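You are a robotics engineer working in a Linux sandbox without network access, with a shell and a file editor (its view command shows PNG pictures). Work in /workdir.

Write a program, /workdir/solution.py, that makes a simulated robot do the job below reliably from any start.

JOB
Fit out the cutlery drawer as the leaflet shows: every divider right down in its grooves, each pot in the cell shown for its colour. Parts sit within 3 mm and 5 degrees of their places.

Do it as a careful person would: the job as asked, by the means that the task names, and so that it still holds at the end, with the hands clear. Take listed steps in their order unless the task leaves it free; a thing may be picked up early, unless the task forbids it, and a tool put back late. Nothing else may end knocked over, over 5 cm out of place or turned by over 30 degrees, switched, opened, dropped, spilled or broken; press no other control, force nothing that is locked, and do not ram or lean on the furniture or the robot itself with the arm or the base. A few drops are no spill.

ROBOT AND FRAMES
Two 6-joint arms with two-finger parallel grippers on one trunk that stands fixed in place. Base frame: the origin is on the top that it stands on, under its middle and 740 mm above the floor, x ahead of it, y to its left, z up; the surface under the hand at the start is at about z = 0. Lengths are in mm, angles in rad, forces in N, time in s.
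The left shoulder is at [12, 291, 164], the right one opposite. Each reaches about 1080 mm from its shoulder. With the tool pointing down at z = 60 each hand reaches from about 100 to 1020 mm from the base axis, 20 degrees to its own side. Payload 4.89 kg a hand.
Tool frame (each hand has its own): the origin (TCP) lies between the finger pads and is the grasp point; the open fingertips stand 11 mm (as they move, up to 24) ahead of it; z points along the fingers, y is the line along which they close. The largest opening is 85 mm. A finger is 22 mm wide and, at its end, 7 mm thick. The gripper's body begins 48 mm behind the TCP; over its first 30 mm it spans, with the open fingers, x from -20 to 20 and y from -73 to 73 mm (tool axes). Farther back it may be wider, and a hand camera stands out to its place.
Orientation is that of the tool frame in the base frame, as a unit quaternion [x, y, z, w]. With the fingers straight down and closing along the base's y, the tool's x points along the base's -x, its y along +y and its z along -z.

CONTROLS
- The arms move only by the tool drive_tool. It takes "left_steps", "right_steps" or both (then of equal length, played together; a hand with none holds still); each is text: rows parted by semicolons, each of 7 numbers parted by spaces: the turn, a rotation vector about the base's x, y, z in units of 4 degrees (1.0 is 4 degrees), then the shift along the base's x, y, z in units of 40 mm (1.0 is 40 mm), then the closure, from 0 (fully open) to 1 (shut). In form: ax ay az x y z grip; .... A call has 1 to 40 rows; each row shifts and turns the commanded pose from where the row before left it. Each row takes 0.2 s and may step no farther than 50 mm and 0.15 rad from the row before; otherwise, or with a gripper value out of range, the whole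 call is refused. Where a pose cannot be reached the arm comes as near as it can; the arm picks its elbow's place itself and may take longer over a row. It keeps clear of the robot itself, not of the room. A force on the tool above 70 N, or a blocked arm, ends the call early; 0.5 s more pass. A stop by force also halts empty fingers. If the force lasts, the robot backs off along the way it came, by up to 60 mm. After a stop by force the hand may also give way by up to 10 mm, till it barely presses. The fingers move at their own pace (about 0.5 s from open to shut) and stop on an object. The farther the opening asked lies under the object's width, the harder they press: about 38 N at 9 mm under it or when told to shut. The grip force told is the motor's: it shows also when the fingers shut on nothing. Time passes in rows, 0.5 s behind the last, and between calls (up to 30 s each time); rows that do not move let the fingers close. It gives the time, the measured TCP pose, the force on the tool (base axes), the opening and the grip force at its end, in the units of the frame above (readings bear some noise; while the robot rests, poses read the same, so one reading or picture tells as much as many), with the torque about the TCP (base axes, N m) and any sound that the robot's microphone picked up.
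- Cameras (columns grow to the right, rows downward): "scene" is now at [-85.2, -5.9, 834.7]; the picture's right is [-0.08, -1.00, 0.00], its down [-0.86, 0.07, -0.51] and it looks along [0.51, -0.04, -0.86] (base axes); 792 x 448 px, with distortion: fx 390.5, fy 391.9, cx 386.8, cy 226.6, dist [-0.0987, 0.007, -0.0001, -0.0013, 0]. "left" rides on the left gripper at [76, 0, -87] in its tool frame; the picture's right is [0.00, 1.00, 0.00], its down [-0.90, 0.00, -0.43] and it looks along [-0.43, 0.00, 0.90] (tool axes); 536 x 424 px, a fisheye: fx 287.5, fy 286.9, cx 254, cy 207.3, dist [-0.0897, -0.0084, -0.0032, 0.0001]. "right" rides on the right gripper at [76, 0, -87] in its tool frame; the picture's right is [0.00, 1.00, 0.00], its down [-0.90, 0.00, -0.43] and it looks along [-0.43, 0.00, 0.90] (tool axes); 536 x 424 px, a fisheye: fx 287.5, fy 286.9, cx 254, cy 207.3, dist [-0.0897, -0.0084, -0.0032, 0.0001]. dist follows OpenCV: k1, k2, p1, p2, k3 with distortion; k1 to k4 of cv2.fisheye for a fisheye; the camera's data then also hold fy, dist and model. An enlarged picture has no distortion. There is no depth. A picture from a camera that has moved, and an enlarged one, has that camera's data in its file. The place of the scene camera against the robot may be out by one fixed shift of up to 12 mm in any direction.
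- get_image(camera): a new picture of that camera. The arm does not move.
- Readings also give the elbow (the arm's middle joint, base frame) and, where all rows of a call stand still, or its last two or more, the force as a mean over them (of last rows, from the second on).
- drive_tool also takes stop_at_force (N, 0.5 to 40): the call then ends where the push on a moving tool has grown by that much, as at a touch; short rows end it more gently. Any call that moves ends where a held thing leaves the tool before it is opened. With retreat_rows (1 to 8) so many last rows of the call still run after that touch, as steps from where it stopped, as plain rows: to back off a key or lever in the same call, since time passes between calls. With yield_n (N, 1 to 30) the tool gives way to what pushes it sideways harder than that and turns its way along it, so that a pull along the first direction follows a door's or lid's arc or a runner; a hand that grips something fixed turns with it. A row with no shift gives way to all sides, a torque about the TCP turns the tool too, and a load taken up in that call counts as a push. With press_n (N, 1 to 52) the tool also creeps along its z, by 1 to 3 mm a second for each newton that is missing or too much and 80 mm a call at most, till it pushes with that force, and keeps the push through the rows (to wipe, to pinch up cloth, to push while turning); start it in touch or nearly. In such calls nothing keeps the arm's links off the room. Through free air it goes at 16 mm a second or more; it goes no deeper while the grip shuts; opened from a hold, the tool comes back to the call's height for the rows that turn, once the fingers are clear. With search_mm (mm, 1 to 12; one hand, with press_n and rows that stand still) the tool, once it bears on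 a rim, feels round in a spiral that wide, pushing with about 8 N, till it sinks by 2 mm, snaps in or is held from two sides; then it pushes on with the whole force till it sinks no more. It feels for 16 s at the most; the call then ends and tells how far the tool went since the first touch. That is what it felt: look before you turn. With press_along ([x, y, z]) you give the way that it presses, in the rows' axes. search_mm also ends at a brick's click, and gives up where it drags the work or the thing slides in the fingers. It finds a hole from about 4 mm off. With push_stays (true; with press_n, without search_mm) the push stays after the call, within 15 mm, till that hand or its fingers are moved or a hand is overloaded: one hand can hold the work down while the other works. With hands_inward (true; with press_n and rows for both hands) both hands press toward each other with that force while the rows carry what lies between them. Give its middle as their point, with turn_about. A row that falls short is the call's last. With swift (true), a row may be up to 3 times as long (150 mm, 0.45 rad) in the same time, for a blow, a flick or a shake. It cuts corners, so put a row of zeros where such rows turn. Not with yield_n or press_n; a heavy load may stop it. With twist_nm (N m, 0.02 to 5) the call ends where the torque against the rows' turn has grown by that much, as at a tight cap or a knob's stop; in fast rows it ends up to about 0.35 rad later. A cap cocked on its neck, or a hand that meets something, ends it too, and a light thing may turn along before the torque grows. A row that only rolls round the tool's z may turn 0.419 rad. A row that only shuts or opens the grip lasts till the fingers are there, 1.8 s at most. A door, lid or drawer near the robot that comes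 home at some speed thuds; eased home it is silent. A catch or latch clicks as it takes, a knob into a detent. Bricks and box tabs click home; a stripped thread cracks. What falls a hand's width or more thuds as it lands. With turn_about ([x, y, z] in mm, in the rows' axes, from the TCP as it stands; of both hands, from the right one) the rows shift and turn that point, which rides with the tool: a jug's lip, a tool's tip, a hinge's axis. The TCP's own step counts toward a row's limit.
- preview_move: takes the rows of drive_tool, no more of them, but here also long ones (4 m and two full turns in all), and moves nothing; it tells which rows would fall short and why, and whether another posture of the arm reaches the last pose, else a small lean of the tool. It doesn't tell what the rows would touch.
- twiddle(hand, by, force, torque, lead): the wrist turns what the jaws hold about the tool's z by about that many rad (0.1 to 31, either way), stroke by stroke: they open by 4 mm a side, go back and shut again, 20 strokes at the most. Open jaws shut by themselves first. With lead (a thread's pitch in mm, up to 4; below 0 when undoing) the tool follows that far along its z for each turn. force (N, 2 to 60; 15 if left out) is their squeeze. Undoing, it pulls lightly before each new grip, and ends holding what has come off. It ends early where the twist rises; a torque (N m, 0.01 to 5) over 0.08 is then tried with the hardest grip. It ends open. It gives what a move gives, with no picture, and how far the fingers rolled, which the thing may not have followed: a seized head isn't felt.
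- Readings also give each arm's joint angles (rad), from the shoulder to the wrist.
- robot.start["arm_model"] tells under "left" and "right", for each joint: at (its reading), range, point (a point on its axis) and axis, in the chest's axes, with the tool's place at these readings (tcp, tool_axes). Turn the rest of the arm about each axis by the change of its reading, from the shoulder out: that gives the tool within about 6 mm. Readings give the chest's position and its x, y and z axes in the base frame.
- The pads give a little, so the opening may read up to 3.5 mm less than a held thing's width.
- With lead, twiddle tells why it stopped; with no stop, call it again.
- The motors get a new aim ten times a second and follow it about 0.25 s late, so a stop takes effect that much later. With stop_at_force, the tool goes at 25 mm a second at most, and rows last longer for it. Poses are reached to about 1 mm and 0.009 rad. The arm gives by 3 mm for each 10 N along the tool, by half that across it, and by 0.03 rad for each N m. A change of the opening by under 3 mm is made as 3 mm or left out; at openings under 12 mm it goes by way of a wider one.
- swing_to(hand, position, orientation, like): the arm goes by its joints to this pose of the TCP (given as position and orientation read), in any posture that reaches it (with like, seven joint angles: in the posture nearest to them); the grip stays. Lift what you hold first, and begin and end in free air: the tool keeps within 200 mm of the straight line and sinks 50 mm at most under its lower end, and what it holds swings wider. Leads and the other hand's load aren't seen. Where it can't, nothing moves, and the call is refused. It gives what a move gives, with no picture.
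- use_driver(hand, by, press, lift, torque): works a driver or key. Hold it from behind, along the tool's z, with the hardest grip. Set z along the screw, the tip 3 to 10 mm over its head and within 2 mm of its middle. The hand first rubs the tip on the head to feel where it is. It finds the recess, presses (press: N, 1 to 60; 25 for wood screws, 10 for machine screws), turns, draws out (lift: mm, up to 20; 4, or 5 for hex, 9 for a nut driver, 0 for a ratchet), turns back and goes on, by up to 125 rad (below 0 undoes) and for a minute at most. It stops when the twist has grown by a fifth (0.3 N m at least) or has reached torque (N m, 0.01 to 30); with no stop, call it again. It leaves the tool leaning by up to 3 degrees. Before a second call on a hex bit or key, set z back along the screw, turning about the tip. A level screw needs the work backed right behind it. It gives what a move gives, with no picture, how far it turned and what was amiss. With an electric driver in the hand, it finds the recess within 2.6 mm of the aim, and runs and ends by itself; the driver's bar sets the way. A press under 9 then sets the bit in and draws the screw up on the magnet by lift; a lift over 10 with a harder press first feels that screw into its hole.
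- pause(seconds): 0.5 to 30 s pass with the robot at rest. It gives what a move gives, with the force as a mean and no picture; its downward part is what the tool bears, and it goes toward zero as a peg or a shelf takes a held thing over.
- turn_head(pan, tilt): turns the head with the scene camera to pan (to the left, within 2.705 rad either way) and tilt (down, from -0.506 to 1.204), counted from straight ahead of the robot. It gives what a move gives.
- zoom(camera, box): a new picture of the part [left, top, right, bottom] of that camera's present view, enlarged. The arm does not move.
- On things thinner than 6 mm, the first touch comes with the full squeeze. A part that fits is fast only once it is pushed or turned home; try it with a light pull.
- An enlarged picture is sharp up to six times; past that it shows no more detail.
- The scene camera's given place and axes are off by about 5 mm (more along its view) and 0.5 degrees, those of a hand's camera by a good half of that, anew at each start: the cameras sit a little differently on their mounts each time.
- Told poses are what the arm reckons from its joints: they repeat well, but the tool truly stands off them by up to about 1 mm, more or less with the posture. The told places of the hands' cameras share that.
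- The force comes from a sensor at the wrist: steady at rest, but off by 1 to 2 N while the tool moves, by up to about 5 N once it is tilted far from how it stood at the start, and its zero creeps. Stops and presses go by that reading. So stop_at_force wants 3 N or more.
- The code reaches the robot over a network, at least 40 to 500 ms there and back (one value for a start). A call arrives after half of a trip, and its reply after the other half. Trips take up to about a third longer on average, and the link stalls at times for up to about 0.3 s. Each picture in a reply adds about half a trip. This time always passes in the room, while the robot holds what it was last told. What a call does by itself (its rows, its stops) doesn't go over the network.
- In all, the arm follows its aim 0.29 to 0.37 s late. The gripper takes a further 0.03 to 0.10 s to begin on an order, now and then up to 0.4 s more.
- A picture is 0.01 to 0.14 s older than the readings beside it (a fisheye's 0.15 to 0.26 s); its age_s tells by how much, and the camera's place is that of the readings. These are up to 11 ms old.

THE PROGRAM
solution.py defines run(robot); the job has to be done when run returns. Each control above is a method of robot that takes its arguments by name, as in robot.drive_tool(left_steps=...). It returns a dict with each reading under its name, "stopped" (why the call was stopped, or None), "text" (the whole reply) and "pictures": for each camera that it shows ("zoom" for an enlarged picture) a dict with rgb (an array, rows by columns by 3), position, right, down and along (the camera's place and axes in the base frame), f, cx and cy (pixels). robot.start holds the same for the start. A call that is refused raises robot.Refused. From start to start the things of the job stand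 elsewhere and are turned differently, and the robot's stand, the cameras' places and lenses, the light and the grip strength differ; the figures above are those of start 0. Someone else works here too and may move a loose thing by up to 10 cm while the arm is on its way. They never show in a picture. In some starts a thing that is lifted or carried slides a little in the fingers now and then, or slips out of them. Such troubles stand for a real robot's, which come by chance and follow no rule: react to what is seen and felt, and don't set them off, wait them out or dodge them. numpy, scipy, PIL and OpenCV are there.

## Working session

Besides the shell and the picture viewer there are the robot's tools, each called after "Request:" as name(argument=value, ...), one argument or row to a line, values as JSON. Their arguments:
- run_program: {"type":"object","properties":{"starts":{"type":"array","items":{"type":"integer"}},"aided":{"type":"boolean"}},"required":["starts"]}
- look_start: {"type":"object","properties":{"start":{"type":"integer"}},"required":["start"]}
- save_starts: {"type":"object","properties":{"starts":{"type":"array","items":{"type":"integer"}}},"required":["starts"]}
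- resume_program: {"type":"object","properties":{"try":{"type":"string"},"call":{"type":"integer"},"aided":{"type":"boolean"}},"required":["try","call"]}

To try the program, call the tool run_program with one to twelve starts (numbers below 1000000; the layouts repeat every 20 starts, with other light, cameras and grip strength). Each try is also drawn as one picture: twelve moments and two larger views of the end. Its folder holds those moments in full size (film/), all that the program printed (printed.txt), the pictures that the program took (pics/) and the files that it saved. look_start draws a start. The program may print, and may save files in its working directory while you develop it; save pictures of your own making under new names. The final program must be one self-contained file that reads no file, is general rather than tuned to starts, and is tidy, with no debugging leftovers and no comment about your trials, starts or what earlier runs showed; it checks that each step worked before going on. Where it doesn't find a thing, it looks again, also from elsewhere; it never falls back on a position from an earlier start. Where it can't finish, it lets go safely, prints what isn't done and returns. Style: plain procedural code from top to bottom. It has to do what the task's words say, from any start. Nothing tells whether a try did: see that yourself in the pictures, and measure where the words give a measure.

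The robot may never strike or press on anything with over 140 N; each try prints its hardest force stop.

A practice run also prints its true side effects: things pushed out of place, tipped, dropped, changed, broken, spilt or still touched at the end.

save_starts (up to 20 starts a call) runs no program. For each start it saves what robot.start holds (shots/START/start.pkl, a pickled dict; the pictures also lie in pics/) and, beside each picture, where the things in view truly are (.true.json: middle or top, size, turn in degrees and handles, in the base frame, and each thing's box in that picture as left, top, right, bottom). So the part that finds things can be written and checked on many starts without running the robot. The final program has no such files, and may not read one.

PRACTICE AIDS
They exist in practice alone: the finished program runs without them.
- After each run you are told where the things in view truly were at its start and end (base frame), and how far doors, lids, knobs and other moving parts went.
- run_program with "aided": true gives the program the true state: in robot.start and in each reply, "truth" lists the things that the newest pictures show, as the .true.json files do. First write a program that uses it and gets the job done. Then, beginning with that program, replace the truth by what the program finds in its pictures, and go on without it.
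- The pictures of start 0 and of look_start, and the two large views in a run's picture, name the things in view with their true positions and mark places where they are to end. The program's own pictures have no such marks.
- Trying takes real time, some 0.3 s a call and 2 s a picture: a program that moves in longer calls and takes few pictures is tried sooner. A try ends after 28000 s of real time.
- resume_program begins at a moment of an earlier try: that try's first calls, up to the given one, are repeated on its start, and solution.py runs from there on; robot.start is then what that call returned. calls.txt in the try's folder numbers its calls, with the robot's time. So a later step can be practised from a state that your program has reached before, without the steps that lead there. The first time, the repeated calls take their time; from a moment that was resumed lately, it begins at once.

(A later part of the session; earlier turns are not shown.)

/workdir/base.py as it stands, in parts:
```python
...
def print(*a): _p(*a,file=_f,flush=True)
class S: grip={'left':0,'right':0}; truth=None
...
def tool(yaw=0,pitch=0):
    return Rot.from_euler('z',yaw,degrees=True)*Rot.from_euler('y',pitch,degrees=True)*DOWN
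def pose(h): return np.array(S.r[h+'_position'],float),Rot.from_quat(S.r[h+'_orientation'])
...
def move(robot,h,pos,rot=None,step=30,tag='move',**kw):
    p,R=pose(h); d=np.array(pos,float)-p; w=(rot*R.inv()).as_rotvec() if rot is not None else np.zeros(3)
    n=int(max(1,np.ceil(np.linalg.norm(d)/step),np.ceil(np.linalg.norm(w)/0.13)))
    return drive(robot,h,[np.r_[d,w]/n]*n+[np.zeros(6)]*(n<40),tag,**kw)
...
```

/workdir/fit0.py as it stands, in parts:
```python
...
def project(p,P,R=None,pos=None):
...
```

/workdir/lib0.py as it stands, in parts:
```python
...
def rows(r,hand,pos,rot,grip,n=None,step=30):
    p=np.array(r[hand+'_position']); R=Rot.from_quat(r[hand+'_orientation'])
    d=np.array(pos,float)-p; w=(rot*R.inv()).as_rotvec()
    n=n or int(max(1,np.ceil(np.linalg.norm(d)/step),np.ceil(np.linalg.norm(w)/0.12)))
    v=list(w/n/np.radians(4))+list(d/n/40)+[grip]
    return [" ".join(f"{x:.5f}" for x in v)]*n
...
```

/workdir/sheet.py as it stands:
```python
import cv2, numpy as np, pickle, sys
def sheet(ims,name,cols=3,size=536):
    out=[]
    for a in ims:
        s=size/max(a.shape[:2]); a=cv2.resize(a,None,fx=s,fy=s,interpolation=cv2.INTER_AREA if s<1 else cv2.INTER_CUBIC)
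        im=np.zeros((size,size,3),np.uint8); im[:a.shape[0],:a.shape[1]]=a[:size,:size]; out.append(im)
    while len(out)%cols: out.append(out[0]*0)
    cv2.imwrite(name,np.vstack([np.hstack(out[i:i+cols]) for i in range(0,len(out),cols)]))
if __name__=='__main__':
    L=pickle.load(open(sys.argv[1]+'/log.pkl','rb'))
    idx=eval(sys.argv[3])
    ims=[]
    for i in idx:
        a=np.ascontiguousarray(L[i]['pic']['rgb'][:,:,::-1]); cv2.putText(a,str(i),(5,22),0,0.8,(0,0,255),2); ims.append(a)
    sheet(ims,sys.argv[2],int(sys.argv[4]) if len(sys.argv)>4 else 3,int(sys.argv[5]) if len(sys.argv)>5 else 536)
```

```bash
cd /workdir && cut -c1-700 runs/013_start15/out.txt | sed -n '6,45p'; python3 -c "
import pickle,cv2,numpy as np
from fit0 import *
L=pickle.load(open('runs/013_start15/log.pkl','rb'))
ims=[]
for i in (1,3,4,5,6,7):
    l=L[i]; a=np.ascontiguousarray(l['pic']['rgb'][:447,:,::-1])
    if i>2:
        a=np.clip(255*(a/255.)**0.55,0,255).astype(np.uint8)
        p=np.array(l['r']['left_position']); R=Rot.from_quat(l['r']['left_orientation'])
        for z in range(-160,41,20):
            for y in range(-100,101,20):
                u=project(l['pic'],p+R.apply([0,y,z] if i<7 else [y,0,z])); cv2.circle(a,tuple(np.round(u).astype(int)),3 if y==0 and z==0 else 1,(0,0,255),-1)
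    ims.append(cv2.resize(a,(792,447)))
cv2.imwrite('v/a.png',np.vstack([np.hstack(ims[i:i+2]) for i in range(0,6,2)]))
"
```

```text
PREV right [210, -315, 55] [  0.   0. -90.] {'stopped': None, 'right hand would fall short': "row 2, 3 (row 2: the arm would meet the robot's body; short by 22.0 mm and 0.0 rad; no clear posture reaches the last pose from here; it does with the tool turned by [-0.192, -0.192, 0.0] rad about the base axes)"} "right hand would fall short: row 2, 3 (row 2: the arm would meet the robot's body; short by 22.0 mm and 0.0 rad; no clear posture reaches the last pose from here; it does with the tool turned by [-0.192, -0.192, 0.0] rad about the base axes)"
PREV right [210, -315, 55] [  0.   0. -90.] {'stopped': None, 'right hand would fall short': "row 2 (row 2: the arm would meet the robot's body; short by 60.0 mm and 0.0 rad; no clear posture reaches the last pose from here; it does with the tool turned by [-0.192, -0.192, 0.0] rad about the base axes)"} "right hand would fall short: row 2 (row 2: the arm would meet the robot's body; short by 60.0 mm and 0.0 rad; no clear posture reaches the last pose from here; it does with the tool turned by [-0.192, -0.192, 0.0] rad about the base axes)"
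PREV left [210, -315, 55] [  0.   0. -90.] {'stopped': None, 'left hand would fall short': 'row 2, 3 (row 2: the arm would meet the other arm; short by 108.0 mm and 0.0 rad; no clear posture reaches the last pose from here)'} 'left hand would fall short: row 2, 3 (row 2: the arm would meet the other arm; short by 108.0 mm and 0.0 rad; no clear posture reaches the last pose from here)'
PREV right [210, -315, 55] [ 0.  0. 90.] {'stopped': None, 'right hand would fall short': "row 2, 3 (row 2: the arm would meet the robot's body; short by 22.0 mm and 0.0 rad; no clear posture reaches the last pose from here; it does with the tool turned by [-0.192, -0.192, 0.0] rad about the base axes)"} "right hand would fall short: row 2, 3 (row 2: the arm would meet the robot's body; short by 22.0 mm and 0.0 rad; no clear posture reaches the last pose from here; it does with the tool turned by [-0.192, -0.192, 0.0] rad about the base axes)"
PREV right [210, -315, 55] [ 0.  0. 90.] {'stopped': None, 'right hand would fall short': "row 2 (row 2: the arm would meet the robot's body; short by 61.0 mm and 0.0 rad; no clear posture reaches the last pose from here; it does with the tool turned by [-0.192, -0.192, 0.0] rad about the base axes)"} "right hand would fall short: row 2 (row 2: the arm would meet the robot's body; short by 61.0 mm and 0.0 rad; no clear posture reaches the last pose from here; it does with the tool turned by [-0.192, -0.192, 0.0] rad about the base axes)"
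PREV left [210, -315, 55] [ 0.  0. 90.] {'stopped': None, 'left hand would fall short': 'row 2, 3 (row 2: the arm would meet the other arm; short by 108.0 mm and 0.0 rad; no clear posture reaches the last pose from here)'} 'left hand would fall short: row 2, 3 (row 2: the arm would meet the other arm; short by 108.0 mm and 0.0 rad; no clear posture reaches the last pose from here)'
move       r 19.1 [400.3, -349.6, 299.8] [-0.38 -0.13 89.68] F [-0.2, -0.1, 0.0] [0.01, -0.05, 0.01] w 85.3 0.0  
move       r 21.8 [229.1, -318.4, 183.2] [-0.    0.13 90.16] F [0.0, 0.0, -0.1] [0.0, -0.02, 0.01] w 85.3 0.1  
time: 21.8
left_position: [561.2, 650.3, 369.9]
left_orientation: [0.001, 1.0, 0.001, 0.0]
left_contact_force: [-0.5, -0.5, 0.2]
left_wrist_torque: [0.06, -0.09, 0.0]
left_width: 85.3
left_gripper_force: 0.0
left_joint angles: [-0.675, 0.103, 0.0, 1.403, 1.508, 1.573, -0.675]
left_elbow: [99.1, 441.9, 586.9]
right_position: [229.1, -318.4, 183.2]
right_orientation: [0.708, -0.706, 0.0, 0.001]
right_contact_force: [0.0, 0.0, -0.1]
right_wrist_torque: [0.0, -0.02, 0.01]
right_width: 85.3
right_gripper_force: 0.1
right_joint angles: [-0.201, -0.951, 0.0, 2.485, 1.532, 1.573, -1.775]
right_elbow: [-277.9, -344.2, 410.9]
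right hand out of reach, approached as far as the arm can: row 8 (row 8: the arm would meet the robot's body; short by 23.0 mm and 0.0 rad)
right joints allow a turn about the tool's z of: [4.712, -1.222]
chest position: [-0.1, -0.0, 164.0]
chest axes: [[1.0, -0.0001, 0.0], [0.0001, 1.0, 0.0], [0.0, 0.0, 1.0]]
head pan, tilt: [-0.021, 1.058]
move       r 23.1 [228.3, -318.4, 182.2] [ 0.13  0.25 90.16] F [0.3, -0.2, 0.3] [0.04, 0.02, 0.02] w 85.3 0.1  
snap 1 scene 
snap 2 right 
move       r 27.6 [400.9, -350.8, 299.2] [ 0.13 -0.51 90.16] F [-0.5, 0.1, -0.1] [-0.02, -0.08, 0.0] w 85.3 0.0  
move       r 31.5 [559.3, -649.8, 369.4] [ 0.46  0.23 -0.11] F [-0.2, -0.1, 0.2] [-0.01, -0.03, -0.01] w 85.3 0.0  
move       l 36.6 [499.7, 99.6, 370.1] [0. 0. 0.] F [0.0, 0.0, -0.2] [0.01, 0.0, 0.0] w 85.3 0.0  
move       l 39.5 [400.4, -0.6, 299.7] [ 0.24 55.03  0.12] F [0.7, -0.6, 0.3] [0.03, 0.06, -0.05] w 85.3 0.0  
grip       l 41.0 [400.4, -0.4, 299.7] [ 0.24 54.92  0.24] F [1.1, -0.7, 0.3] [0.04, 0.11, -0.05] w 85.3 0.0  
snap 3 scene gripper
grip       l 43.5 [400.4, -0.5, 299.6] [ 0.24 54.92  0.24] F [1.3, -0.6, 0.5] [0.02, 0.09, -0.05] w 62.4 0.0  
```

View /workdir/v/a.png

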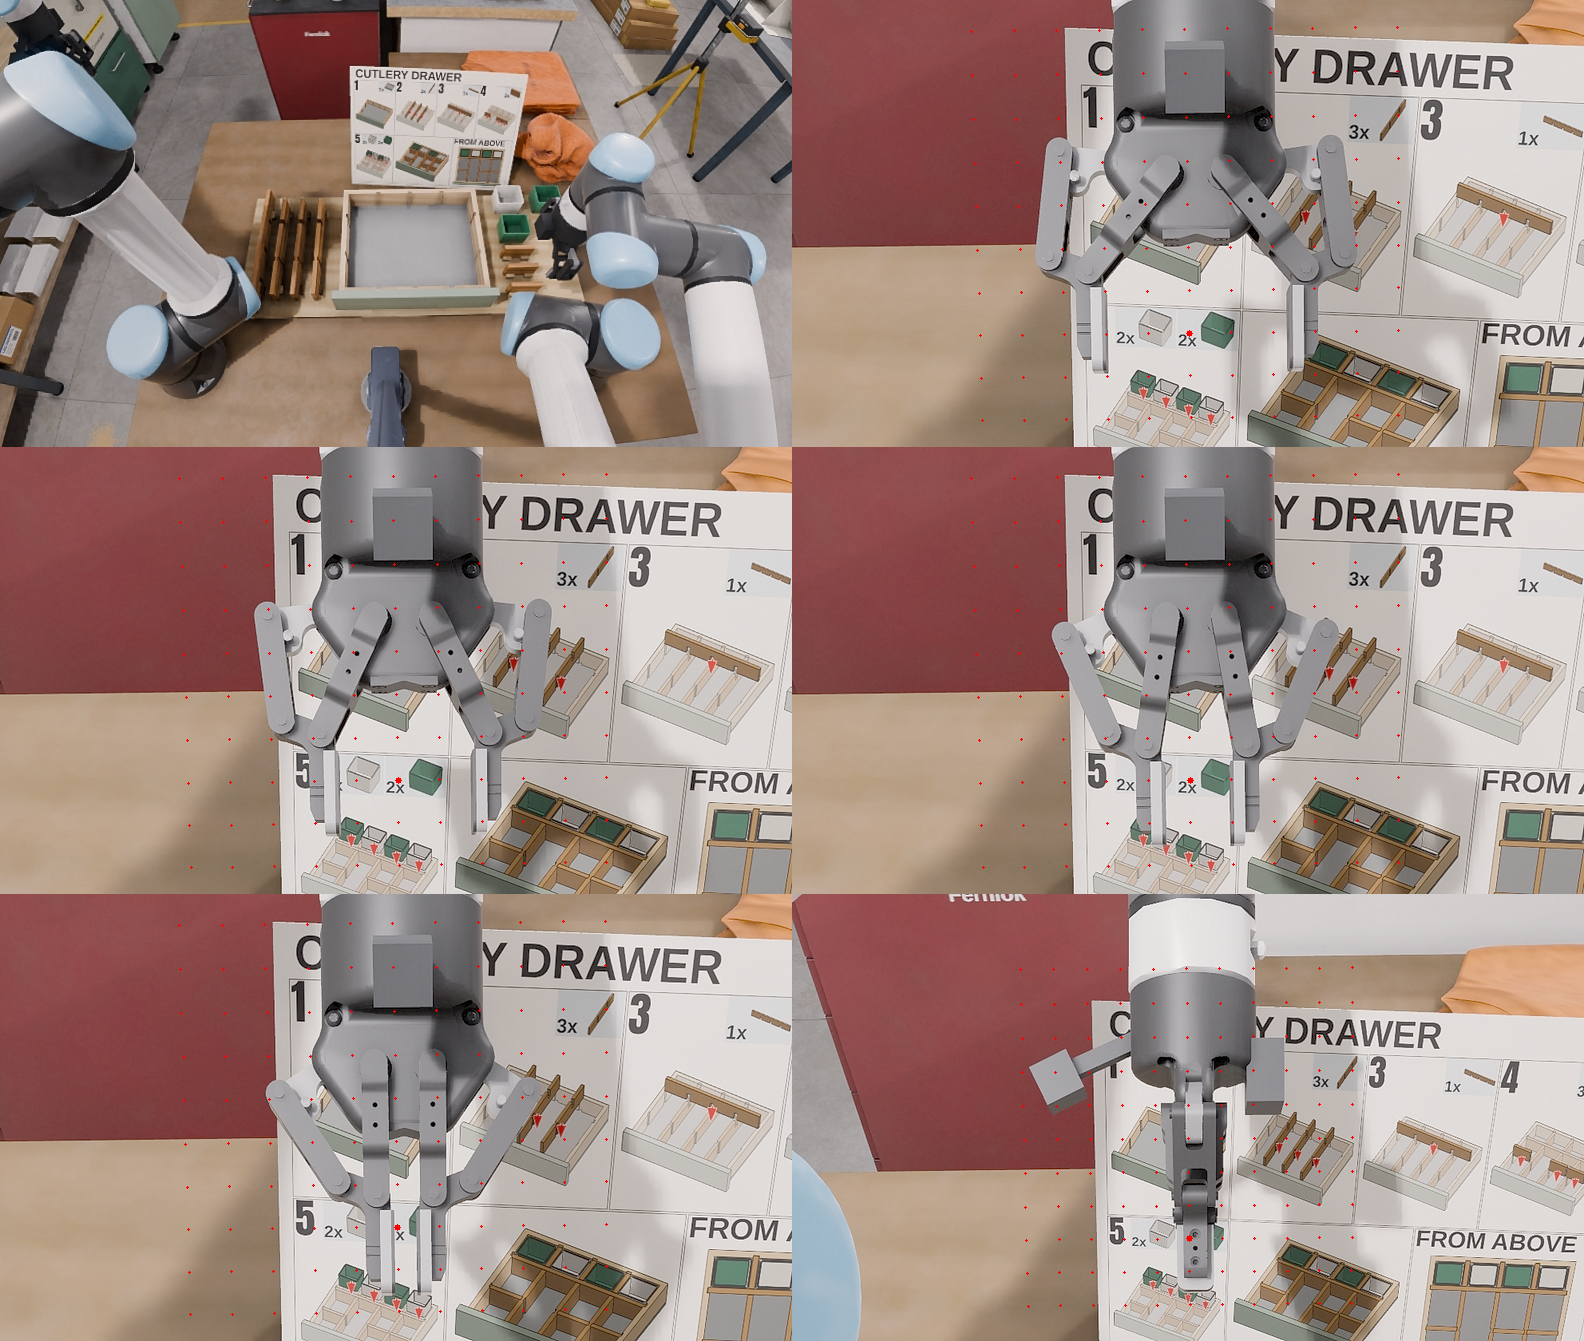

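```bash
cd /workdir && cat base.py > solution.py && cat >> solution.py <<'EOF'
def prev(robot,h,wps):
    p,R=pose(h); rows=[]
    for q,Q in wps:
        rows.append(" ".join(f"{x:.4f}" for x in list((Q*R.inv()).as_rotvec()/np.radians(4))+list((np.array(q)-p)/40)+[0.65])); p,R=np.array(q,float),Q
    r=robot.preview_move(**{h+'_steps':";".join(rows)})
    return r
def run(robot):
    import re
    S.r=robot.start
    for h,s in (('left',1),('right',-1)):
        move(robot,h,[*pose(h)[0][:2],370]); move(robot,h,[560,650*s,370],tool(0))
    print(prev(robot,'right',[([400,-350,300],tool(0))]))
    for y in (-315,-295,-365):
      for yaw in (-90,90):
        out=[]
        for lean in (-40,-30,-20,-10,0,10,20,30,40):
            Q=Rot.from_euler('x',lean,degrees=True)*tool(yaw)
            t=prev(robot,'right',[([400,-300,250],Q),([210,y,150],Q),([210,y,55],Q)])['text']
            m=re.search(r'row ([\d, ]+) \(.*short by ([\d.]+)',t)
            out.append((lean,m.groups() if m else 'ok'))
        print(y,yaw,out)
EOF
```

```text
(no output)
```

Request:
run_program(
  starts=[15],
  aided=true,
)

```text
start 15: the program ran to its end; ended at 39 s after 59 calls; force stops 0; side effects: none; picture: runs/014_start15/film.png
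truly, at the start (base frame, mm): lengthwise divider middle [320.0, 155.0, 37.0], turned -90.0 degrees; lengthwise divider middle [320.0, 200.0, 37.0], turned -90.0 degrees; lengthwise divider middle [320.0, 245.0, 37.0], turned -90.0 degrees; cross divider middle [320.0, 290.0, 37.0], turned 0.0 degrees; short divider middle [210.0, -315.0, 37.0], turned -90.0 degrees; short divider middle [255.0, -315.0, 37.0], turned -90.0 degrees; short divider middle [300.0, -315.0, 37.0], turned -90.0 degrees; green pot middle [360.0, -315.0, 39.0], turned -90.0 degrees; white pot middle [445.0, -315.0, 39.0], turned -90.0 degrees; green pot middle [445.0, -415.0, 39.0], turned -90.0 degrees; white pot middle [360.0, -485.0, 35.0], turned -115.0 degrees; orange t-shirt middle [622.0, -483.0, 44.0], its own corners (two of the hem, then the upper outer ends) [[630.0, -577.0, 3.0], [604.0, -473.0, 2.0], [751.0, -564.0, 12.0], [563.0, -552.0, 1.0]], the middle of its top edge [654.0, -373.0, 5.0], 12% lying open; drawer box middle [316.0, -65.0, 52.0], turned -90.0 degrees; drawer parts board middle [320.0, -65.0, 13.0], turned -90.0 degrees; cutlery drawer leaflet middle [609.0, -131.0, 133.0], turned -94.0 degrees
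truly, at the end (base frame, mm): lengthwise divider middle [320.0, 155.0, 37.0], turned -90.0 degrees; lengthwise divider middle [320.0, 200.0, 37.0], turned -90.0 degrees; lengthwise divider middle [320.0, 245.0, 37.0], turned -90.0 degrees; cross divider middle [320.0, 290.0, 37.0], turned 0.0 degrees; short divider middle [210.0, -315.0, 37.0], turned -90.0 degrees; short divider middle [255.0, -315.0, 37.0], turned -90.0 degrees; short divider middle [300.0, -315.0, 37.0], turned -90.0 degrees; green pot middle [360.0, -315.0, 39.0], turned -90.0 degrees; white pot middle [445.0, -315.0, 39.0], turned -90.0 degrees; green pot middle [445.0, -415.0, 39.0], turned -90.0 degrees; white pot middle [360.0, -485.0, 35.0], turned -115.0 degrees; orange t-shirt middle [622.0, -483.0, 44.0], its own corners (two of the hem, then the upper outer ends) [[630.0, -577.0, 3.0], [604.0, -473.0, 2.0], [751.0, -564.0, 12.0], [563.0, -552.0, 1.0]], the middle of its top edge [654.0, -373.0, 5.0], 12% lying open
```

```bash
cd /workdir && tail -7 runs/014_start15/out.txt
```

```text
{'stopped': None, 'text': 'every row is in reach', 'every row is in reach': '', 'truth': [{'name': 'lengthwise divider', 'centre': [320.0, 155.0, 37.0], 'size': [10.0, 247.0, 50.0], 'yaw': -90.0, 'tilt': 0, 'foot_top_z': [12.0, 62.0]}, {'name': 'lengthwise divider', 'centre': [320.0, 200.0, 37.0], 'size': [10.0, 247.0, 50.0], 'yaw': -90.0, 'tilt': 0, 'foot_top_z': [12.0, 62.0]}, {'name': 'lengthwise divider', 'centre': [320.0, 245.0, 37.0], 'size': [10.0, 247.0, 50.0], 'yaw': -90.0, 'tilt': 0, 'foot_top_z': [12.0, 62.0]}, {'name': 'cross divider', 'centre': [320.0, 290.0, 37.0], 'size': [307.0, 10.0, 50.0], 'yaw': 0.0, 'tilt': 0, 'foot_top_z': [12.0, 62.0]}, {'name': 'short divider', 'centre': [210.0,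 -315.0, 37.0], 'size': [71.0, 10.0, 50.0], 'yaw': -90.0, 'tilt': 0, 'foot_top_z': [12.0, 62.0]}, {'name': 'short divider', 'centre': [255.0, -315.0, 37.0], 'size': [71.0, 10.0, 50.0], 'yaw': -90.0, 'tilt': 0, 'foot_top_z': [12.0, 62.0]}, {'name': 'short divider', 'centre': [300.0, -315.0, 37.0], 'size': [71.0, 10.0, 50.0], 'yaw': -90.0, 'tilt': 0, 'foot_top_z': [12.0, 62.0]}, {'name': 'green pot', 'centre': [360.0, -315.0, 39.0], 'size': [65.0, 54.0, 54.0], 'yaw': -90.0, 'tilt': 0, 'foot_top_z': [12.0, 66.0]}, {'name': 'white pot', 'centre': [445.0, -315.0, 39.0], 'size': [65.0, 54.0, 54.0], 'yaw': -90.0, 'tilt': 0, 'foot_top_z': [12.0, 66.0]}, {'name': 'green pot', 'centre': [445.0, -415.0, 39.0], 'size': [65.0, 54.0, 54.0], 'yaw': -90.0, 'tilt': 0, 'foot_top_z': [12.0, 66.0]}, {'name': 'white pot', 'centre': [360.0, -485.0, 35.0], 'size': [65.0, 54.0, 54.0], 'yaw': -115.0, 'tilt': 13, 'foot_top_z': [0.0, 70.0]}, {'name': 'orange t-shirt', 'centre': [622.0, -483.0, 44.0], 'corners': [[551.0, -573.0, 3.0], [770.0, -548.0, 7.0], [723.0, -399.0, 2.0], [547.0, -420.0, 61.0]], 'top_z': 144.0, 'own_corners': [[630.0, -577.0, 3.0], [604.0, -473.0, 2.0], [751.0, -564.0, 12.0], [563.0, -552.0, 1.0]], 'lies_open': 0.12, 'neck': [654.0, -373.0, 5.0]}], 'pictures': {}}
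-315 -90 [(-40, 'ok'), (-30, 'ok'), (-20, 'ok'), (-10, ('3', '80.0')), (0, ('2, 3', '27.0')), (10, ('2, 3', '51.0')), (20, ('2, 3', '71.0')), (30, ('2, 3', '86.0')), (40, ('2, 3', '96.0'))]
-315 90 [(-40, 'ok'), (-30, 'ok'), (-20, 'ok'), (-10, ('3', '86.0')), (0, ('2, 3', '28.0')), (10, ('2, 3', '51.0')), (20, ('2, 3', '71.0')), (30, ('2, 3', '86.0')), (40, ('2, 3', '96.0'))]
-295 -90 [(-40, 'ok'), (-30, 'ok'), (-20, 'ok'), (-10, 'ok'), (0, ('2, 3', '16.0')), (10, ('2, 3', '43.0')), (20, ('2, 3', '65.0')), (30, ('2, 3', '81.0')), (40, ('2, 3', '93.0'))]
-295 90 [(-40, 'ok'), (-30, 'ok'), (-20, 'ok'), (-10, 'ok'), (0, ('2, 3', '16.0')), (10, ('2, 3', '44.0')), (20, ('2, 3', '66.0')), (30, ('2, 3', '82.0')), (40, ('2, 3', '94.0'))]
-365 -90 [(-40, 'ok'), (-30, ('3', '9.0')), (-20, ('3', '27.0')), (-10, ('2, 3', '17.0')), (0, ('2, 3', '43.0')), (10, ('2, 3', '66.0')), (20, ('2, 3', '84.0')), (30, ('2, 3', '97.0')), (40, ('2, 3', '105.0'))]
-365 90 [(-40, 'ok'), (-30, ('3', '10.0')), (-20, ('3', '28.0')), (-10, ('2, 3', '18.0')), (0, ('2, 3', '43.0')), (10, ('2, 3', '67.0')), (20, ('2, 3', '84.0')), (30, ('2, 3', '97.0')), (40, ('2, 3', '105.0'))]
```

```bash
mkdir -p /workdir/src && cd /workdir && cat > src/a_geometry.py <<'EOF'
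"""Fit out a cutlery drawer as its leaflet shows.

Everything is located by fitting edge models to camera pictures. Lengths are in mm, angles in
degrees, and a pose is a 4x4 matrix in the base frame. A "thing" is a dict with a kind and a pose.
"""
from itertools import product
from types import SimpleNamespace

import cv2
import numpy as np
from numpy.linalg import inv, norm
from scipy.spatial.transform import Rotation

# The kit. The drawer's frame lies in the middle of its floor, x to the back and y to the left.
# A part's frame lies in its middle, x along its length and z up.
BOARD_TOP = 12
FLOOR_TOP = 20
WALL_HEIGHT = 56
LANE_WIDTH = 77.5
LANES = LANE_WIDTH * np.array([1.5, 0.5, -0.5, -1.5])
SHORT_X, CROSS_X, POT_X = -40, 58, 91.5
POT_WALL = 2.7
SIZES = {
    "lengthwise divider": (247, 10, 50),
    "cross divider": (307, 10, 50),
    "short divider": (71, 10, 50),
    "green pot": (65, 54, 54),
    "white pot": (65, 54, 54),
}

state = SimpleNamespace()


class Unfinished(Exception):
    """The job cannot be carried on."""


# ---------------------------------------------------------------- geometry

def frame(position=(0, 0, 0), turn=(0, 0, 0)):
    """Pose from a position and a rotation vector."""
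    pose = np.eye(4)
    pose[:3, :3] = Rotation.from_rotvec(turn, degrees=True).as_matrix()
    pose[:3, 3] = position
    return pose


def turn_of(pose):
    return Rotation.from_matrix(pose[:3, :3]).as_rotvec(degrees=True)


def apply(pose, points):
    return np.asarray(points, float) @ pose[:3, :3].T + pose[:3, 3]


def raised(pose, height):
    return frame((0, 0, height)) @ pose


def upright_tool(position, yaw):
    return frame(position, (0, 0, yaw)) @ frame(turn=(0, 180, 0))


def as_boxes(limits):
    """Rows of (x0, x1, y0, y1, z0, z1) as an array of low and high corners."""
    return np.sort(np.array(limits, float).reshape(-1, 3, 2), axis=2).transpose(0, 2, 1)


def runs(flags):
    """First and one-past-last index of each run of true values."""
    steps = np.diff(np.r_[0, flags.astype(int), 0])
    return zip(np.flatnonzero(steps > 0), np.flatnonzero(steps < 0))


def carve(solids, cuts=(), rounding=0):
    """Model of boxes with boxes cut out: its solid boxes and short pieces of all its edges.

    Where the upright corners are rounded, the pieces near them are left out.
    """
    every = as_boxes([*solids, *cuts])
    ticks = [np.unique(every[:, :, axis]) for axis in range(3)]
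    cells = np.stack(np.meshgrid(*[(t[1:] + t[:-1]) / 2 for t in ticks], indexing="ij"), -1)
    full = np.zeros(cells.shape[:3], bool)
    for index, (low, high) in enumerate(every):
        full[((cells > low) & (cells < high)).all(-1)] = index < len(solids)
    boxes = [(*ticks[0][[i, i + 1]], *ticks[1][list(run)], *ticks[2][[k, k + 1]])
             for i, k in np.argwhere(full.any(1)) for run in runs(full[i, :, k])]
    middles, halves = [], []
    for axis in range(2 if rounding else 3):
        order = np.roll([0, 1, 2], -axis)
        grid = np.pad(full, 1).transpose(order)[1:-1]
        sharp = grid[:, 1:, 1:] ^ grid[:, :-1, 1:] ^ grid[:, 1:, :-1] ^ grid[:, :-1, :-1]
        for j, k in np.argwhere(sharp.any(0)):
            for run in runs(sharp[:, j, k]):
                first, last = ticks[axis][list(run)] + (rounding, -rounding)
                count = max(1, int((last - first) / 6))
                for place in first + (np.arange(count) + 0.5) * (last - first) / count:
                    middles.append(np.roll([place, ticks[order[1]][j], ticks[order[2]][k]], axis))
                    halves.append(np.eye(3)[axis] * 0.35 * (last - first) / count)
    return {"boxes": as_boxes(boxes), "middles": np.array(middles), "halves": np.array(halves)}


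def build_models():
    ribs = LANE_WIDTH * np.array([-1, 0, 1])
    models = {"drawer": carve(
        [(-132, 132, -162, 162, -8, WALL_HEIGHT), (-150, -132, -175, 175, -8, 72)],
        [(-120, 120, -150, 150, 0, 60),
         (SHORT_X - 5.4, SHORT_X + 5.4, -152.65, 152.65, 0, 60),
         (CROSS_X - 5.4, CROSS_X + 5.4, -154.5, 154.5, 0, 60),
         *[(-124.5, 124.5, y - 5.4, y + 5.4, 0, 60) for y in ribs]])}
    hollow = (POT_WALL - 32.5, 32.5 - POT_WALL, POT_WALL - 27, 27 - POT_WALL, POT_WALL - 27, 30)
    cuts = {
        "lengthwise divider": [(CROSS_X - 6, CROSS_X + 6, -6, 6, 0, 30),
                               (SHORT_X - 5.4, SHORT_X + 5.4, 2.35, 6, -30, 30),
                               (SHORT_X - 5.4, SHORT_X + 5.4, -2.35, -6, -30, 30)],
        "cross divider": [(x - 6, x + 6, -6, 6, -30, 0) for x in ribs],
        "short divider": [],
        "green pot": [hollow],
        "white pot": [hollow],
    }
    for kind, size in SIZES.items():
        models[kind] = carve([np.outer(size, (-0.5, 0.5)).ravel()], cuts[kind], 4 * ("pot" in kind))
    return models


MODELS = build_models()


def fingertip(opening):
    """How far the fingertips stand ahead of the TCP."""
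    return np.sqrt(57 ** 2 - (opening / 2 - 6.5) ** 2) - 33


def gripper_boxes(opening):
    """The gripper in the tool frame; the camera's housing comes last."""
    tip, pad = fingertip(opening), opening / 2
    fingers = [(-11, 11, pad, pad + 7, tip - 38, tip),
               (-9, 9, pad + 7, pad + 13, tip - 45, tip - 6),
               (-19, 19, pad + 1, pad + 31, tip - 58, tip - 39),
               (-20, 20, 0.6 * pad, 62 + 0.25 * pad, -95, tip - 55)]
    mirrored = [(x0, x1, -y0, -y1, z0, z1) for x0, x1, y0, y1, z0, z1 in fingers]
    return as_boxes([*fingers, *mirrored, (-20, 20, -30, 30, -95, -48), (-40, 40, -45, 45, -300, -80),
                     (-58, -38, -14, 14, -125, -80), (40, 100, -15, 15, -115, -75)])
EOF
cat > src/b_vision.py <<'EOF'


# ---------------------------------------------------------------- pictures

def make_view(camera, picture):
    """A picture with its camera's pose and the grippers that may hide things in it."""
    told = np.eye(4)
    told[:3] = np.column_stack([picture[key] for key in ("right", "down", "along", "position")])
    hands = [(tool_pose(hand), gripper_boxes(opening_of(hand))[:-1 if hand == camera else None])
             for hand in ("left", "right")]
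    image = cv2.GaussianBlur(picture["rgb"].astype(np.float32), (0, 0), 0.7)
    return dict(picture, image=image, mount=state.mounts[camera], told=told, pose=np.eye(4), hands=hands)


def eye_of(view):
    """The camera's pose: as told, corrected for its mount and for this one view."""
    return view["told"] @ view["mount"]["pose"] @ view["pose"]


def project(view, points):
    local = apply(inv(eye_of(view)), points)
    depth = np.maximum(local[..., 2], 1e-3)
    x, y = local[..., 0] / depth, local[..., 1] / depth
    r2 = x * x + y * y + 1e-12
    if view.get("model") == "fisheye":
        angle = np.arctan(np.sqrt(r2))
        scale = angle * np.polyval([*view["dist"][::-1], 1], angle * angle) / np.sqrt(r2)
        x, y = x * scale, y * scale
    elif "dist" in view:
        k1, k2, p1, p2, k3 = view["dist"]
        scale = np.polyval([k3, k2, k1, 1], np.minimum(r2, 3))
        x, y = (x * scale + 2 * p1 * x * y + p2 * (r2 + 2 * x * x),
                y * scale + 2 * p2 * x * y + p1 * (r2 + 2 * y * y))
    return np.stack([view["cx"] + view["f"] * x, view["cy"] + view.get("fy", view["f"]) * y], -1)


def in_picture(view, pixels, margin=5):
    inside = ((pixels > margin) & (pixels < np.array(view["image"].shape[1::-1]) - margin)).all(-1)
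    if view.get("model") == "fisheye":
        inside &= norm(pixels - (view["cx"], view["cy"]), axis=-1) < 0.9 * view["f"]
    return inside


def sample(view, pixels):
    """Colours at a two-dimensional array of pixel positions."""
    return cv2.remap(view["image"], pixels.astype(np.float32), None, cv2.INTER_LINEAR,
                     borderMode=cv2.BORDER_REPLICATE)


def in_sight(view, points, things):
    """Which points lie in the picture with no thing and no gripper in front of them."""
    seen = in_picture(view, project(view, points))
    eye = eye_of(view)[:3, 3]
    for pose, boxes in view["hands"] + [(t["pose"], MODELS[t["kind"]]["boxes"]) for t in things]:
        start = apply(inv(pose), points[seen])
        ray = apply(inv(pose), eye) - start
        length = norm(ray, axis=1, keepdims=True)
        cuts = (boxes[None] - start[:, None, None]) * (length / (ray + 1e-9))[:, None, None]
        enters, leaves = cuts.min(2).max(2).clip(0), np.minimum(cuts.max(2).min(2), length)
        seen[seen] = (leaves - enters).clip(0).sum(1) < 0.3
    return seen


# ---------------------------------------------------------------- fitting edge models

def find_edges(view, thing, others, reach):
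    """Look across each visible edge piece of a thing for the real edge, up to reach mm away.

    Gives the pieces' places, how their picture moves with them (px per mm), the real edges'
    offsets (px) and how distinct these are (0 to 1).
    """
    model = MODELS[thing["kind"]]
    points = apply(thing["pose"], model["middles"])
    halves = model["halves"] @ thing["pose"][:3, :3].T
    along = project(view, points + halves) - project(view, points - halves)
    seen = in_sight(view, points, [thing, *others]) & (norm(along, axis=1) > 1.2)
    points, along = points[seen], along[seen]
    if not len(points):
        return points, points, np.zeros(0), np.zeros(0)
    across = along[:, ::-1] * (-1, 1) / norm(along, axis=1, keepdims=True)
    pixels = project(view, points)
    slope = ((project(view, points[:, None] + 0.1 * np.eye(3)) - pixels[:, None]) * across[:, None]).sum(2) / 0.1
    reach_px = np.clip(reach * norm(slope, axis=1, keepdims=True), 1.5, 24)
    offsets = np.arange(-np.ceil(reach_px.max()) - 2, np.ceil(reach_px.max()) + 2.1, 0.5)
    lines = pixels[:, None] + offsets[:, None] * across[:, None]
    profile = np.mean([sample(view, lines + s * along[:, None]) for s in np.linspace(-0.5, 0.5, 5)], axis=0)
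    step = norm(profile[:, 4:] - profile[:, :-4], axis=2) + 1e-6
    before, here, after, offsets = step[:, :-2], step[:, 1:-1], step[:, 2:], offsets[3:-3]
    peaks = (here >= after) & (here > before) & (abs(offsets) <= reach_px)
    merit = peaks * np.sqrt(here) * np.exp(-(offsets / reach_px) ** 2)
    best = np.arange(len(points)), merit.argmax(1)
    fraction = (after - before) / np.maximum(4 * here - 2 * before - 2 * after, 1e-6)
    contrast = here / (norm(profile[:, 3:-3], axis=2) + 40)
    distinct = np.clip((contrast[best] - 0.015) / 0.06, 0, 1) * peaks[best]
    return points, slope, offsets[best[1]] + 0.5 * fraction[best].clip(-1, 1), distinct


def refine(views, things, free, reaches, others=()):
    """Fit the things' edges to the views by moving the free items.

    A free item is a thing, a view or a camera mount, paired with how far it may be off:
    three shifts and three turns in its own frame. Others only hide what lies behind them.
    """
    starts = [item["pose"] for item, _ in free]
    stiffness = 1 / np.concatenate([spread for _, spread in free]) ** 2
    total = np.zeros(len(stiffness))
    for reach in reaches:
        rows, offsets, weights, widths = [], [], [], []
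        for view, thing in product(views, things):
            rest = [other for other in (*things, *others) if other is not thing]
            points, slope, offset, distinct = find_edges(view, thing, rest, reach)
            row = np.zeros((len(points), len(free), 6))
            for index, (item, _) in enumerate(free):
                if item is thing or item is view or item is view["mount"]:
                    pose, sign = (thing["pose"], 1) if item is thing else (eye_of(view), -1)
                    lever = np.radians(np.cross(points - pose[:3, 3], slope))
                    row[:, index] = sign * np.hstack([slope @ pose[:3, :3], lever @ pose[:3, :3]])
            rows.append(row.reshape(-1, len(total)))
            offsets.append(offset)
            weights.append(distinct)
            widths.append(np.maximum(0.4, 0.25 * reach * norm(slope, axis=1)))
        rows, offsets, weights, widths = map(np.concatenate, (rows, offsets, weights, widths))
        change = np.zeros(len(total))
        for loosened in (3, 2, 1.4, 1, 1):
            trust = weights / (1 + ((offsets - rows @ change) / (loosened * widths)) ** 2) / (0.6 + widths ** 2)
            change = np.linalg.solve(rows.T * trust @ rows + np.diag(stiffness),
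                                     rows.T @ (trust * offsets) - stiffness * total)
        total += change
        for (item, _), start, twist in zip(free, starts, total.reshape(-1, 6)):
            item["pose"] = start @ frame(twist[:3], twist[3:])


def support(views, thing, others=()):
    """The share of a thing's visible edges that the views confirm."""
    confirmed = []
    for view in views:
        _, slope, offset, distinct = find_edges(view, thing, others, 1.2)
        confirmed.extend(distinct * np.exp(-offset ** 2 / (1 + (0.7 * norm(slope, axis=1)) ** 2)))
    return np.sum(confirmed) / (len(confirmed) + 5)


# ---------------------------------------------------------------- searching

def outlines(views, sides, height, centre, radius, cell, colour, yaws=None):
    """Level rectangles at a height whose four sides show as edges and whose inside has a colour.

    Gives (score, pose) of the best ones for every yaw.
    """
    half = np.array(sides) / 2 / cell
    reach = int(radius / cell + norm(half))
    axis = np.arange(-reach, reach + 1) * cell
    flat = np.stack([*np.meshgrid(axis, axis), np.zeros((len(axis),) * 2)], -1)
    maps = []
    for view in views:
        pixels = project(view, flat + (*centre[:2], height))
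        colours = sample(view, pixels)
        logs = np.log(cv2.GaussianBlur(colours, (0, 0), 0.6) + 25)
        likeness = colour_likeness(colours / view["mount"]["white"], colour)
        maps.append((logs, np.where(in_picture(view, pixels), likeness, 0.5).astype(np.float32)))
    length, width = np.maximum(1, 1.7 * half).astype(int)
    ends, flanks = np.round(half).astype(int)
    found = []
    for yaw in np.arange(0, 180, min(7.5, np.degrees(1.5 / norm(half)))) if yaws is None else yaws:
        turning = cv2.getRotationMatrix2D((reach, reach), yaw, 1)
        score = 1
        for logs, likeness in maps:
            logs, likeness = (cv2.warpAffine(m, turning, flat.shape[:2]) for m in (logs, likeness))
            inside = cv2.blur(likeness, (length, width))
            score = score * inside ** 2
            for way, span, shift in ((1, (1, width), ends), (0, (length, 1), flanks)):
                slope = cv2.blur(cv2.Sobel(logs, -1, way, 1 - way, ksize=1), (3 - 2 * way, 1 + 2 * way))
                edge = np.sqrt(cv2.transform(slope * slope, np.ones((1, 3))))
                edge = cv2.dilate(edge / (edge + 0.12), np.ones((3 - 2 * way, 1 + 2 * way)))
                edge = cv2.blur(edge, span)
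                score = score * np.roll(edge, shift, way) * np.roll(edge, -shift, way)
        score = np.where(norm(flat, axis=2) < radius, score, 0).clip(0) ** (1 / (6 * len(maps)))
        peaks = np.argwhere((score == cv2.dilate(score, np.ones((9, 9)))) & (score > 0.2))
        for row, column in sorted(peaks, key=lambda peak: -score[tuple(peak)])[:8]:
            pose = frame((*centre[:2], height), (0, 0, yaw)) @ frame(flat[row, column])
            found.append((score[row, column], pose))
    return sorted(found, key=lambda entry: -entry[0])


def colour_likeness(colours, name):
    """From 0 to 1: how well white-balanced colours match a material."""
    red, green, blue = np.moveaxis(colours + 6, -1, 0)
    warm, verdant = (red - blue) / (red + blue), (2 * green - red - blue) / (2 * green + red + blue)
    margin = {
        "green": (verdant - 0.09) / 0.06,
        "white": np.minimum(0.085 - abs(warm), 0.06 - abs(verdant)) / 0.05,
        "brown": np.minimum(warm - 0.17, 0.03 - verdant) / 0.1,
    }[name]
    return np.clip(0.5 + margin, 0.02, 1)
EOF
cat > dev.py <<'EOF'
import pickle, glob, time, sys
src=''.join(open(f).read() for f in sorted(glob.glob('/workdir/src/[a-y]_*.py')))
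exec(compile(src,'prog','exec'),globals())
if 'tool_pose' not in globals():
    def tool_pose(hand):
        pose=np.eye(4); pose[:3,:3]=Rotation.from_quat(state.reading[hand+'_orientation']).as_matrix(); pose[:3,3]=state.reading[hand+'_position']; return pose
    def opening_of(hand): return state.reading[hand+'_width']
from sheet import sheet
np.set_printoptions(precision=2,suppress=True,linewidth=200)
def fresh(): state.mounts={c:dict(pose=np.eye(4),white=np.ones(3,np.float32)) for c in ('scene','left','right')}
def load(s):
    d='runs/%s_start%d'%('011' if s<10 else '012',s)
    L=pickle.load(open(d+'/log.pkl','rb')); T=pickle.load(open(d+'/truth.pkl','rb')); fresh(); V=[]
    for l in L:
        state.reading=l['r']; V.append(make_view(l['hand'],l['pic'])); V[-1]['truth']=l['truth']
    return V,T
def twist(p): return np.r_[p[:3,3],turn_of(p)]
def draw(view,things,scale=1,text=''):
    im=cv2.resize(np.ascontiguousarray(view['rgb'][:,:,::-1]),None,fx=scale,fy=scale,interpolation=cv2.INTER_CUBIC)
    for t in things:
        P=apply(t['pose'],MODELS[t['kind']]['middles']); P=P[in_sight(view,P,things)]
        for u in project(view,P): cv2.circle(im,tuple(np.round(((u+.5)*scale-.5)*16).astype(int)),14,(0,0,255) if t['kind']!='drawer' else (255,0,0),-1,cv2.LINE_AA,4)
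    if text: cv2.putText(im,text,(5,22),0,0.7,(0,255,255),2)
    return im
EOF
cat > t3.py <<'EOF'
from dev import *
for s in eval(sys.argv[1]):
    V,T=load(s); b=[t for t in T if 'board' in t['name']][0]['centre']; true=np.array([b[0]+5,b[1],20])
    t0=time.time()
    F=outlines(V[:1],(240,300),76,(380,0),260,3,'white')
    sc,p=F[0]; second=[f for f in F if norm(f[1][:2,3]-p[:2,3])>25][:1]
    yaw=(turn_of(p)[2]+90)%180-90
    D=dict(kind='drawer',pose=frame((*p[:2,3],20),(0,0,yaw)))
    e0=twist(D['pose'])[[0,1,5]]-true[[0,1]].tolist().__add__([0])
    refine(V[1:2],[D],[(D,(10,10,10,1,1,3))],(8,5,3,2,1.2))
    print(s,round(sc,2),[round(f[0],2) for f in second],e0,twist(D['pose'])-np.r_[true,0,0,0],round(support(V[1:2],D),2),round(time.time()-t0,1))
EOF
python3 t3.py "range(20)"
```

```text
0 0.83 [np.float32(0.76)] [-31.61  -8.06  -1.49] [-37.98  -7.63  12.73   0.08   0.9   -0.39] 0.25 1.0
1 0.83 [np.float32(0.77)] [-37.04   0.11  -0.14] [-44.59  -1.84  11.43   0.72   0.51   0.53] 0.25 1.0
2 0.83 [np.float32(0.81)] [-33.81  -9.9   -0.14] [-36.16 -11.36   5.82  -4.29   0.41  -0.04] 0.26 1.0
3 0.82 [np.float32(0.77)] [-20.05  -5.81  -0.14] [-20.8   -5.76  12.2    3.35  -1.96   1.06] 0.3 1.0
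4 0.84 [np.float32(0.82)] [-30.83 -18.91  -0.14] [-30.93 -19.82  -1.68  -0.5   -0.75  -0.35] 0.28 1.0
5 0.79 [np.float32(0.76)] [-18.9    4.06  -0.14] [-18.94   2.86   2.66   2.64   3.15   1.3 ] 0.27 1.0
6 0.83 [np.float32(0.76)] [-16.27   7.05  -0.14] [-19.54   6.79  10.03   0.07   2.64   0.31] 0.38 1.0
7 0.82 [np.float32(0.69)] [-23.04   0.2   -0.14] [-23.73  -0.58   1.36   2.17   0.22   0.94] 0.23 0.9
8 0.82 [np.float32(0.76)] [-22.04   0.07  -0.14] [-24.43   0.66   9.32   2.12   2.8    0.96] 0.25 0.9
9 0.83 [np.float32(0.79)] [-27.96 -19.92  -0.14] [-22.49 -20.4   -0.9    2.88  -0.9    1.31] 0.29 0.9
10 0.73 [np.float32(0.71)] [-22.17  -3.93  -0.14] [-27.42  -2.35  13.49   2.43   2.74   1.02] 0.3 0.9
11 0.84 [np.float32(0.81)] [ -4. -16.   0.] [  4.74 -14.9  -10.48   0.02   0.03  -0.01] 0.56 0.9
12 0.79 [np.float32(0.72)] [-24.93  -7.93  -0.14] [-26.12  -8.59   4.03   1.94   2.81   1.39] 0.19 0.9
13 0.82 [np.float32(0.82)] [-22.97  -6.25  -1.49] [-20.54  -7.71  -0.48  -0.84  -0.19  -0.66] 0.26 0.9
14 0.84 [np.float32(0.7)] [-20.09 -20.81  -0.14] [-28.05 -20.08  16.03   1.84  -0.77   0.  ] 0.28 0.9
15 0.82 [np.float32(0.77)] [-41.19 -12.76  -0.14] [-49.64 -14.04  12.84  -3.97   4.34  -1.44] 0.31 1.1
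16 0.85 [np.float32(0.8)] [-25.19 -12.92  -0.14] [-29.63 -11.6   11.72   1.07   3.02   0.38] 0.29 1.0
17 0.83 [np.float32(0.79)] [-30.92  -1.91  -0.14] [-28.86  -2.69   0.63   2.72  -0.95   1.33] 0.2 0.9
18 0.84 [np.float32(0.76)] [-15.69   0.81  -1.49] [-13.05  -1.51  -0.41  -3.03  -1.85  -1.61] 0.24 0.9
19 0.84 [np.float32(0.79)] [-40.92  -1.76  -0.14] [-35.36  -0.46  -7.31   2.85  -0.17   1.35] 0.29 0.9
```

```bash
cd /workdir && python3 - <<'EOF'
s=open('src/b_vision.py').read()
s=s.replace('''

# ---------------------------------------------------------------- searching
''','''

def best_fit(views, kind, starts, spread, reaches, others=()):
    """Fit a thing from each starting pose and give the one that the views support best."""
    fits = [{"kind": kind, "pose": start} for start in starts]
    for thing in fits:
        refine(views, [thing], [(thing, spread)], reaches, others)
        thing["support"] = support(views, thing, others)
    return max(fits, key=lambda thing: thing["support"])


# ---------------------------------------------------------------- searching
''')
open('src/b_vision.py','w').write(s)
EOF
cat > t3.py <<'EOF'
from dev import *
ims=[]
for s in eval(sys.argv[1]):
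    V,T=load(s); b=[t for t in T if 'board' in t['name']][0]['centre']; true=np.array([b[0]+5,b[1],20])
    t0=time.time()
    F=outlines(V[:1],(225,300),20,(380,0),260,3,'white')
    sc,p=F[0]; second=[f for f in F if norm(f[1][:2,3]-p[:2,3])>40][:1]
    yaw=(turn_of(p)[2]+90)%180-90
    p=frame((*p[:2,3],20),(0,0,yaw))
    e0=twist(p)[[0,1,5]]-[*true[:2],0]
    D=best_fit(V[1:2],'drawer',[p@frame((x,0,0)) for x in (-22,-14,-6,2)],(10,10,10,.5,.5,3),(8,5,3,2,1.2))
    print(s,round(sc,2),[round(float(f[0]),2) for f in second],e0,twist(D['pose'])-np.r_[true,0,0,0],round(D['support'],2),round(time.time()-t0,1))
    ims.append(draw(V[1],[D])[:447,130:660])
sheet([ims[i] for i in (0,5,9,12,13,19)],'v/a.png')
EOF
python3 t3.py "range(20)"
```

```text
0 0.75 [0.67] [-10.  -9.   0.] [-11.76  -8.    10.1    0.35  -0.01  -0.24] 0.51 1.7
1 0.77 [0.71] [-13.   6.   0.] [-12.97   8.87   3.8    0.21   0.21   0.78] 0.88 1.6
2 0.81 [0.69] [-10. -10.   0.] [-7.16 -7.07 -3.6   0.77  0.12  0.54] 0.52 1.6
3 0.76 [0.66] [  1. -18.   0.] [  9.57 -16.21 -10.52   0.6   -0.57   0.14] 0.43 1.6
4 0.81 [0.76] [ -4. -22.   0.] [ -2.42 -19.08  -3.68   0.22  -0.06   0.03] 0.55 1.6
5 0.73 [0.65] [ 8. 10.  0.] [ 5.91 12.34  5.53  0.02 -0.4   0.1 ] 0.87 1.6
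6 0.8 [0.7] [  8. -11.   0.] [10.13 -7.84  1.83  0.27 -0.88  0.3 ] 0.49 1.7
7 0.76 [0.68] [-5. -9.  0.] [ 1.83 -8.82 -1.24  0.36 -0.34 -0.55] 0.45 1.7
8 0.79 [0.68] [2. 3. 0.] [ 7.38  8.84 -7.44  0.3  -0.17  0.08] 0.87 1.6
9 0.78 [0.62] [ -1. -14.   0.] [ -0.34 -11.61  -0.4   -0.42  -0.28   0.04] 0.88 1.6
10 0.71 [0.65] [  2. -10.   0.] [ 3.3  -7.61 -2.46  0.37  0.05  0.11] 0.54 1.6
11 0.83 [0.74] [-1. -4.  0.] [ 4.1  -3.58 -9.49 -0.38  0.14 -0.26] 0.9 1.6
12 0.73 [0.6] [  2. -17.   0.] [ -8.1  -16.99  15.24  -0.46   1.23  -0.29] 0.38 1.8
13 0.79 [0.72] [17.  8.  0.] [-0.57  6.19  7.17  0.25 -0.12 -0.16] 0.88 1.7
14 0.74 [0.71] [ -5. -24.   0.] [ -0.72 -23.13   4.93   0.34  -0.01  -0.42] 0.52 1.6
15 0.75 [0.67] [-20. -19.   0.] [ -7.6  -19.43  -6.54   0.1   -1.23  -0.23] 0.49 1.6
16 0.83 [0.72] [ -1. -19.   0.] [ -1.18 -17.36   2.16  -0.13   0.08  -0.15] 0.57 1.7
17 0.75 [0.67] [14.  4.  0.] [-4.54  7.4   3.69  0.56 -0.3   0.36] 0.88 1.7
18 0.78 [0.66] [ 4. -7.  0.] [10.39 -6.52 -0.21  0.35 -1.28 -0.16] 0.48 1.6
19 0.8 [0.69] [-23.   7.   0.] [-13.     9.33  -3.62  -0.03   0.36   0.36] 0.87 1.6
```

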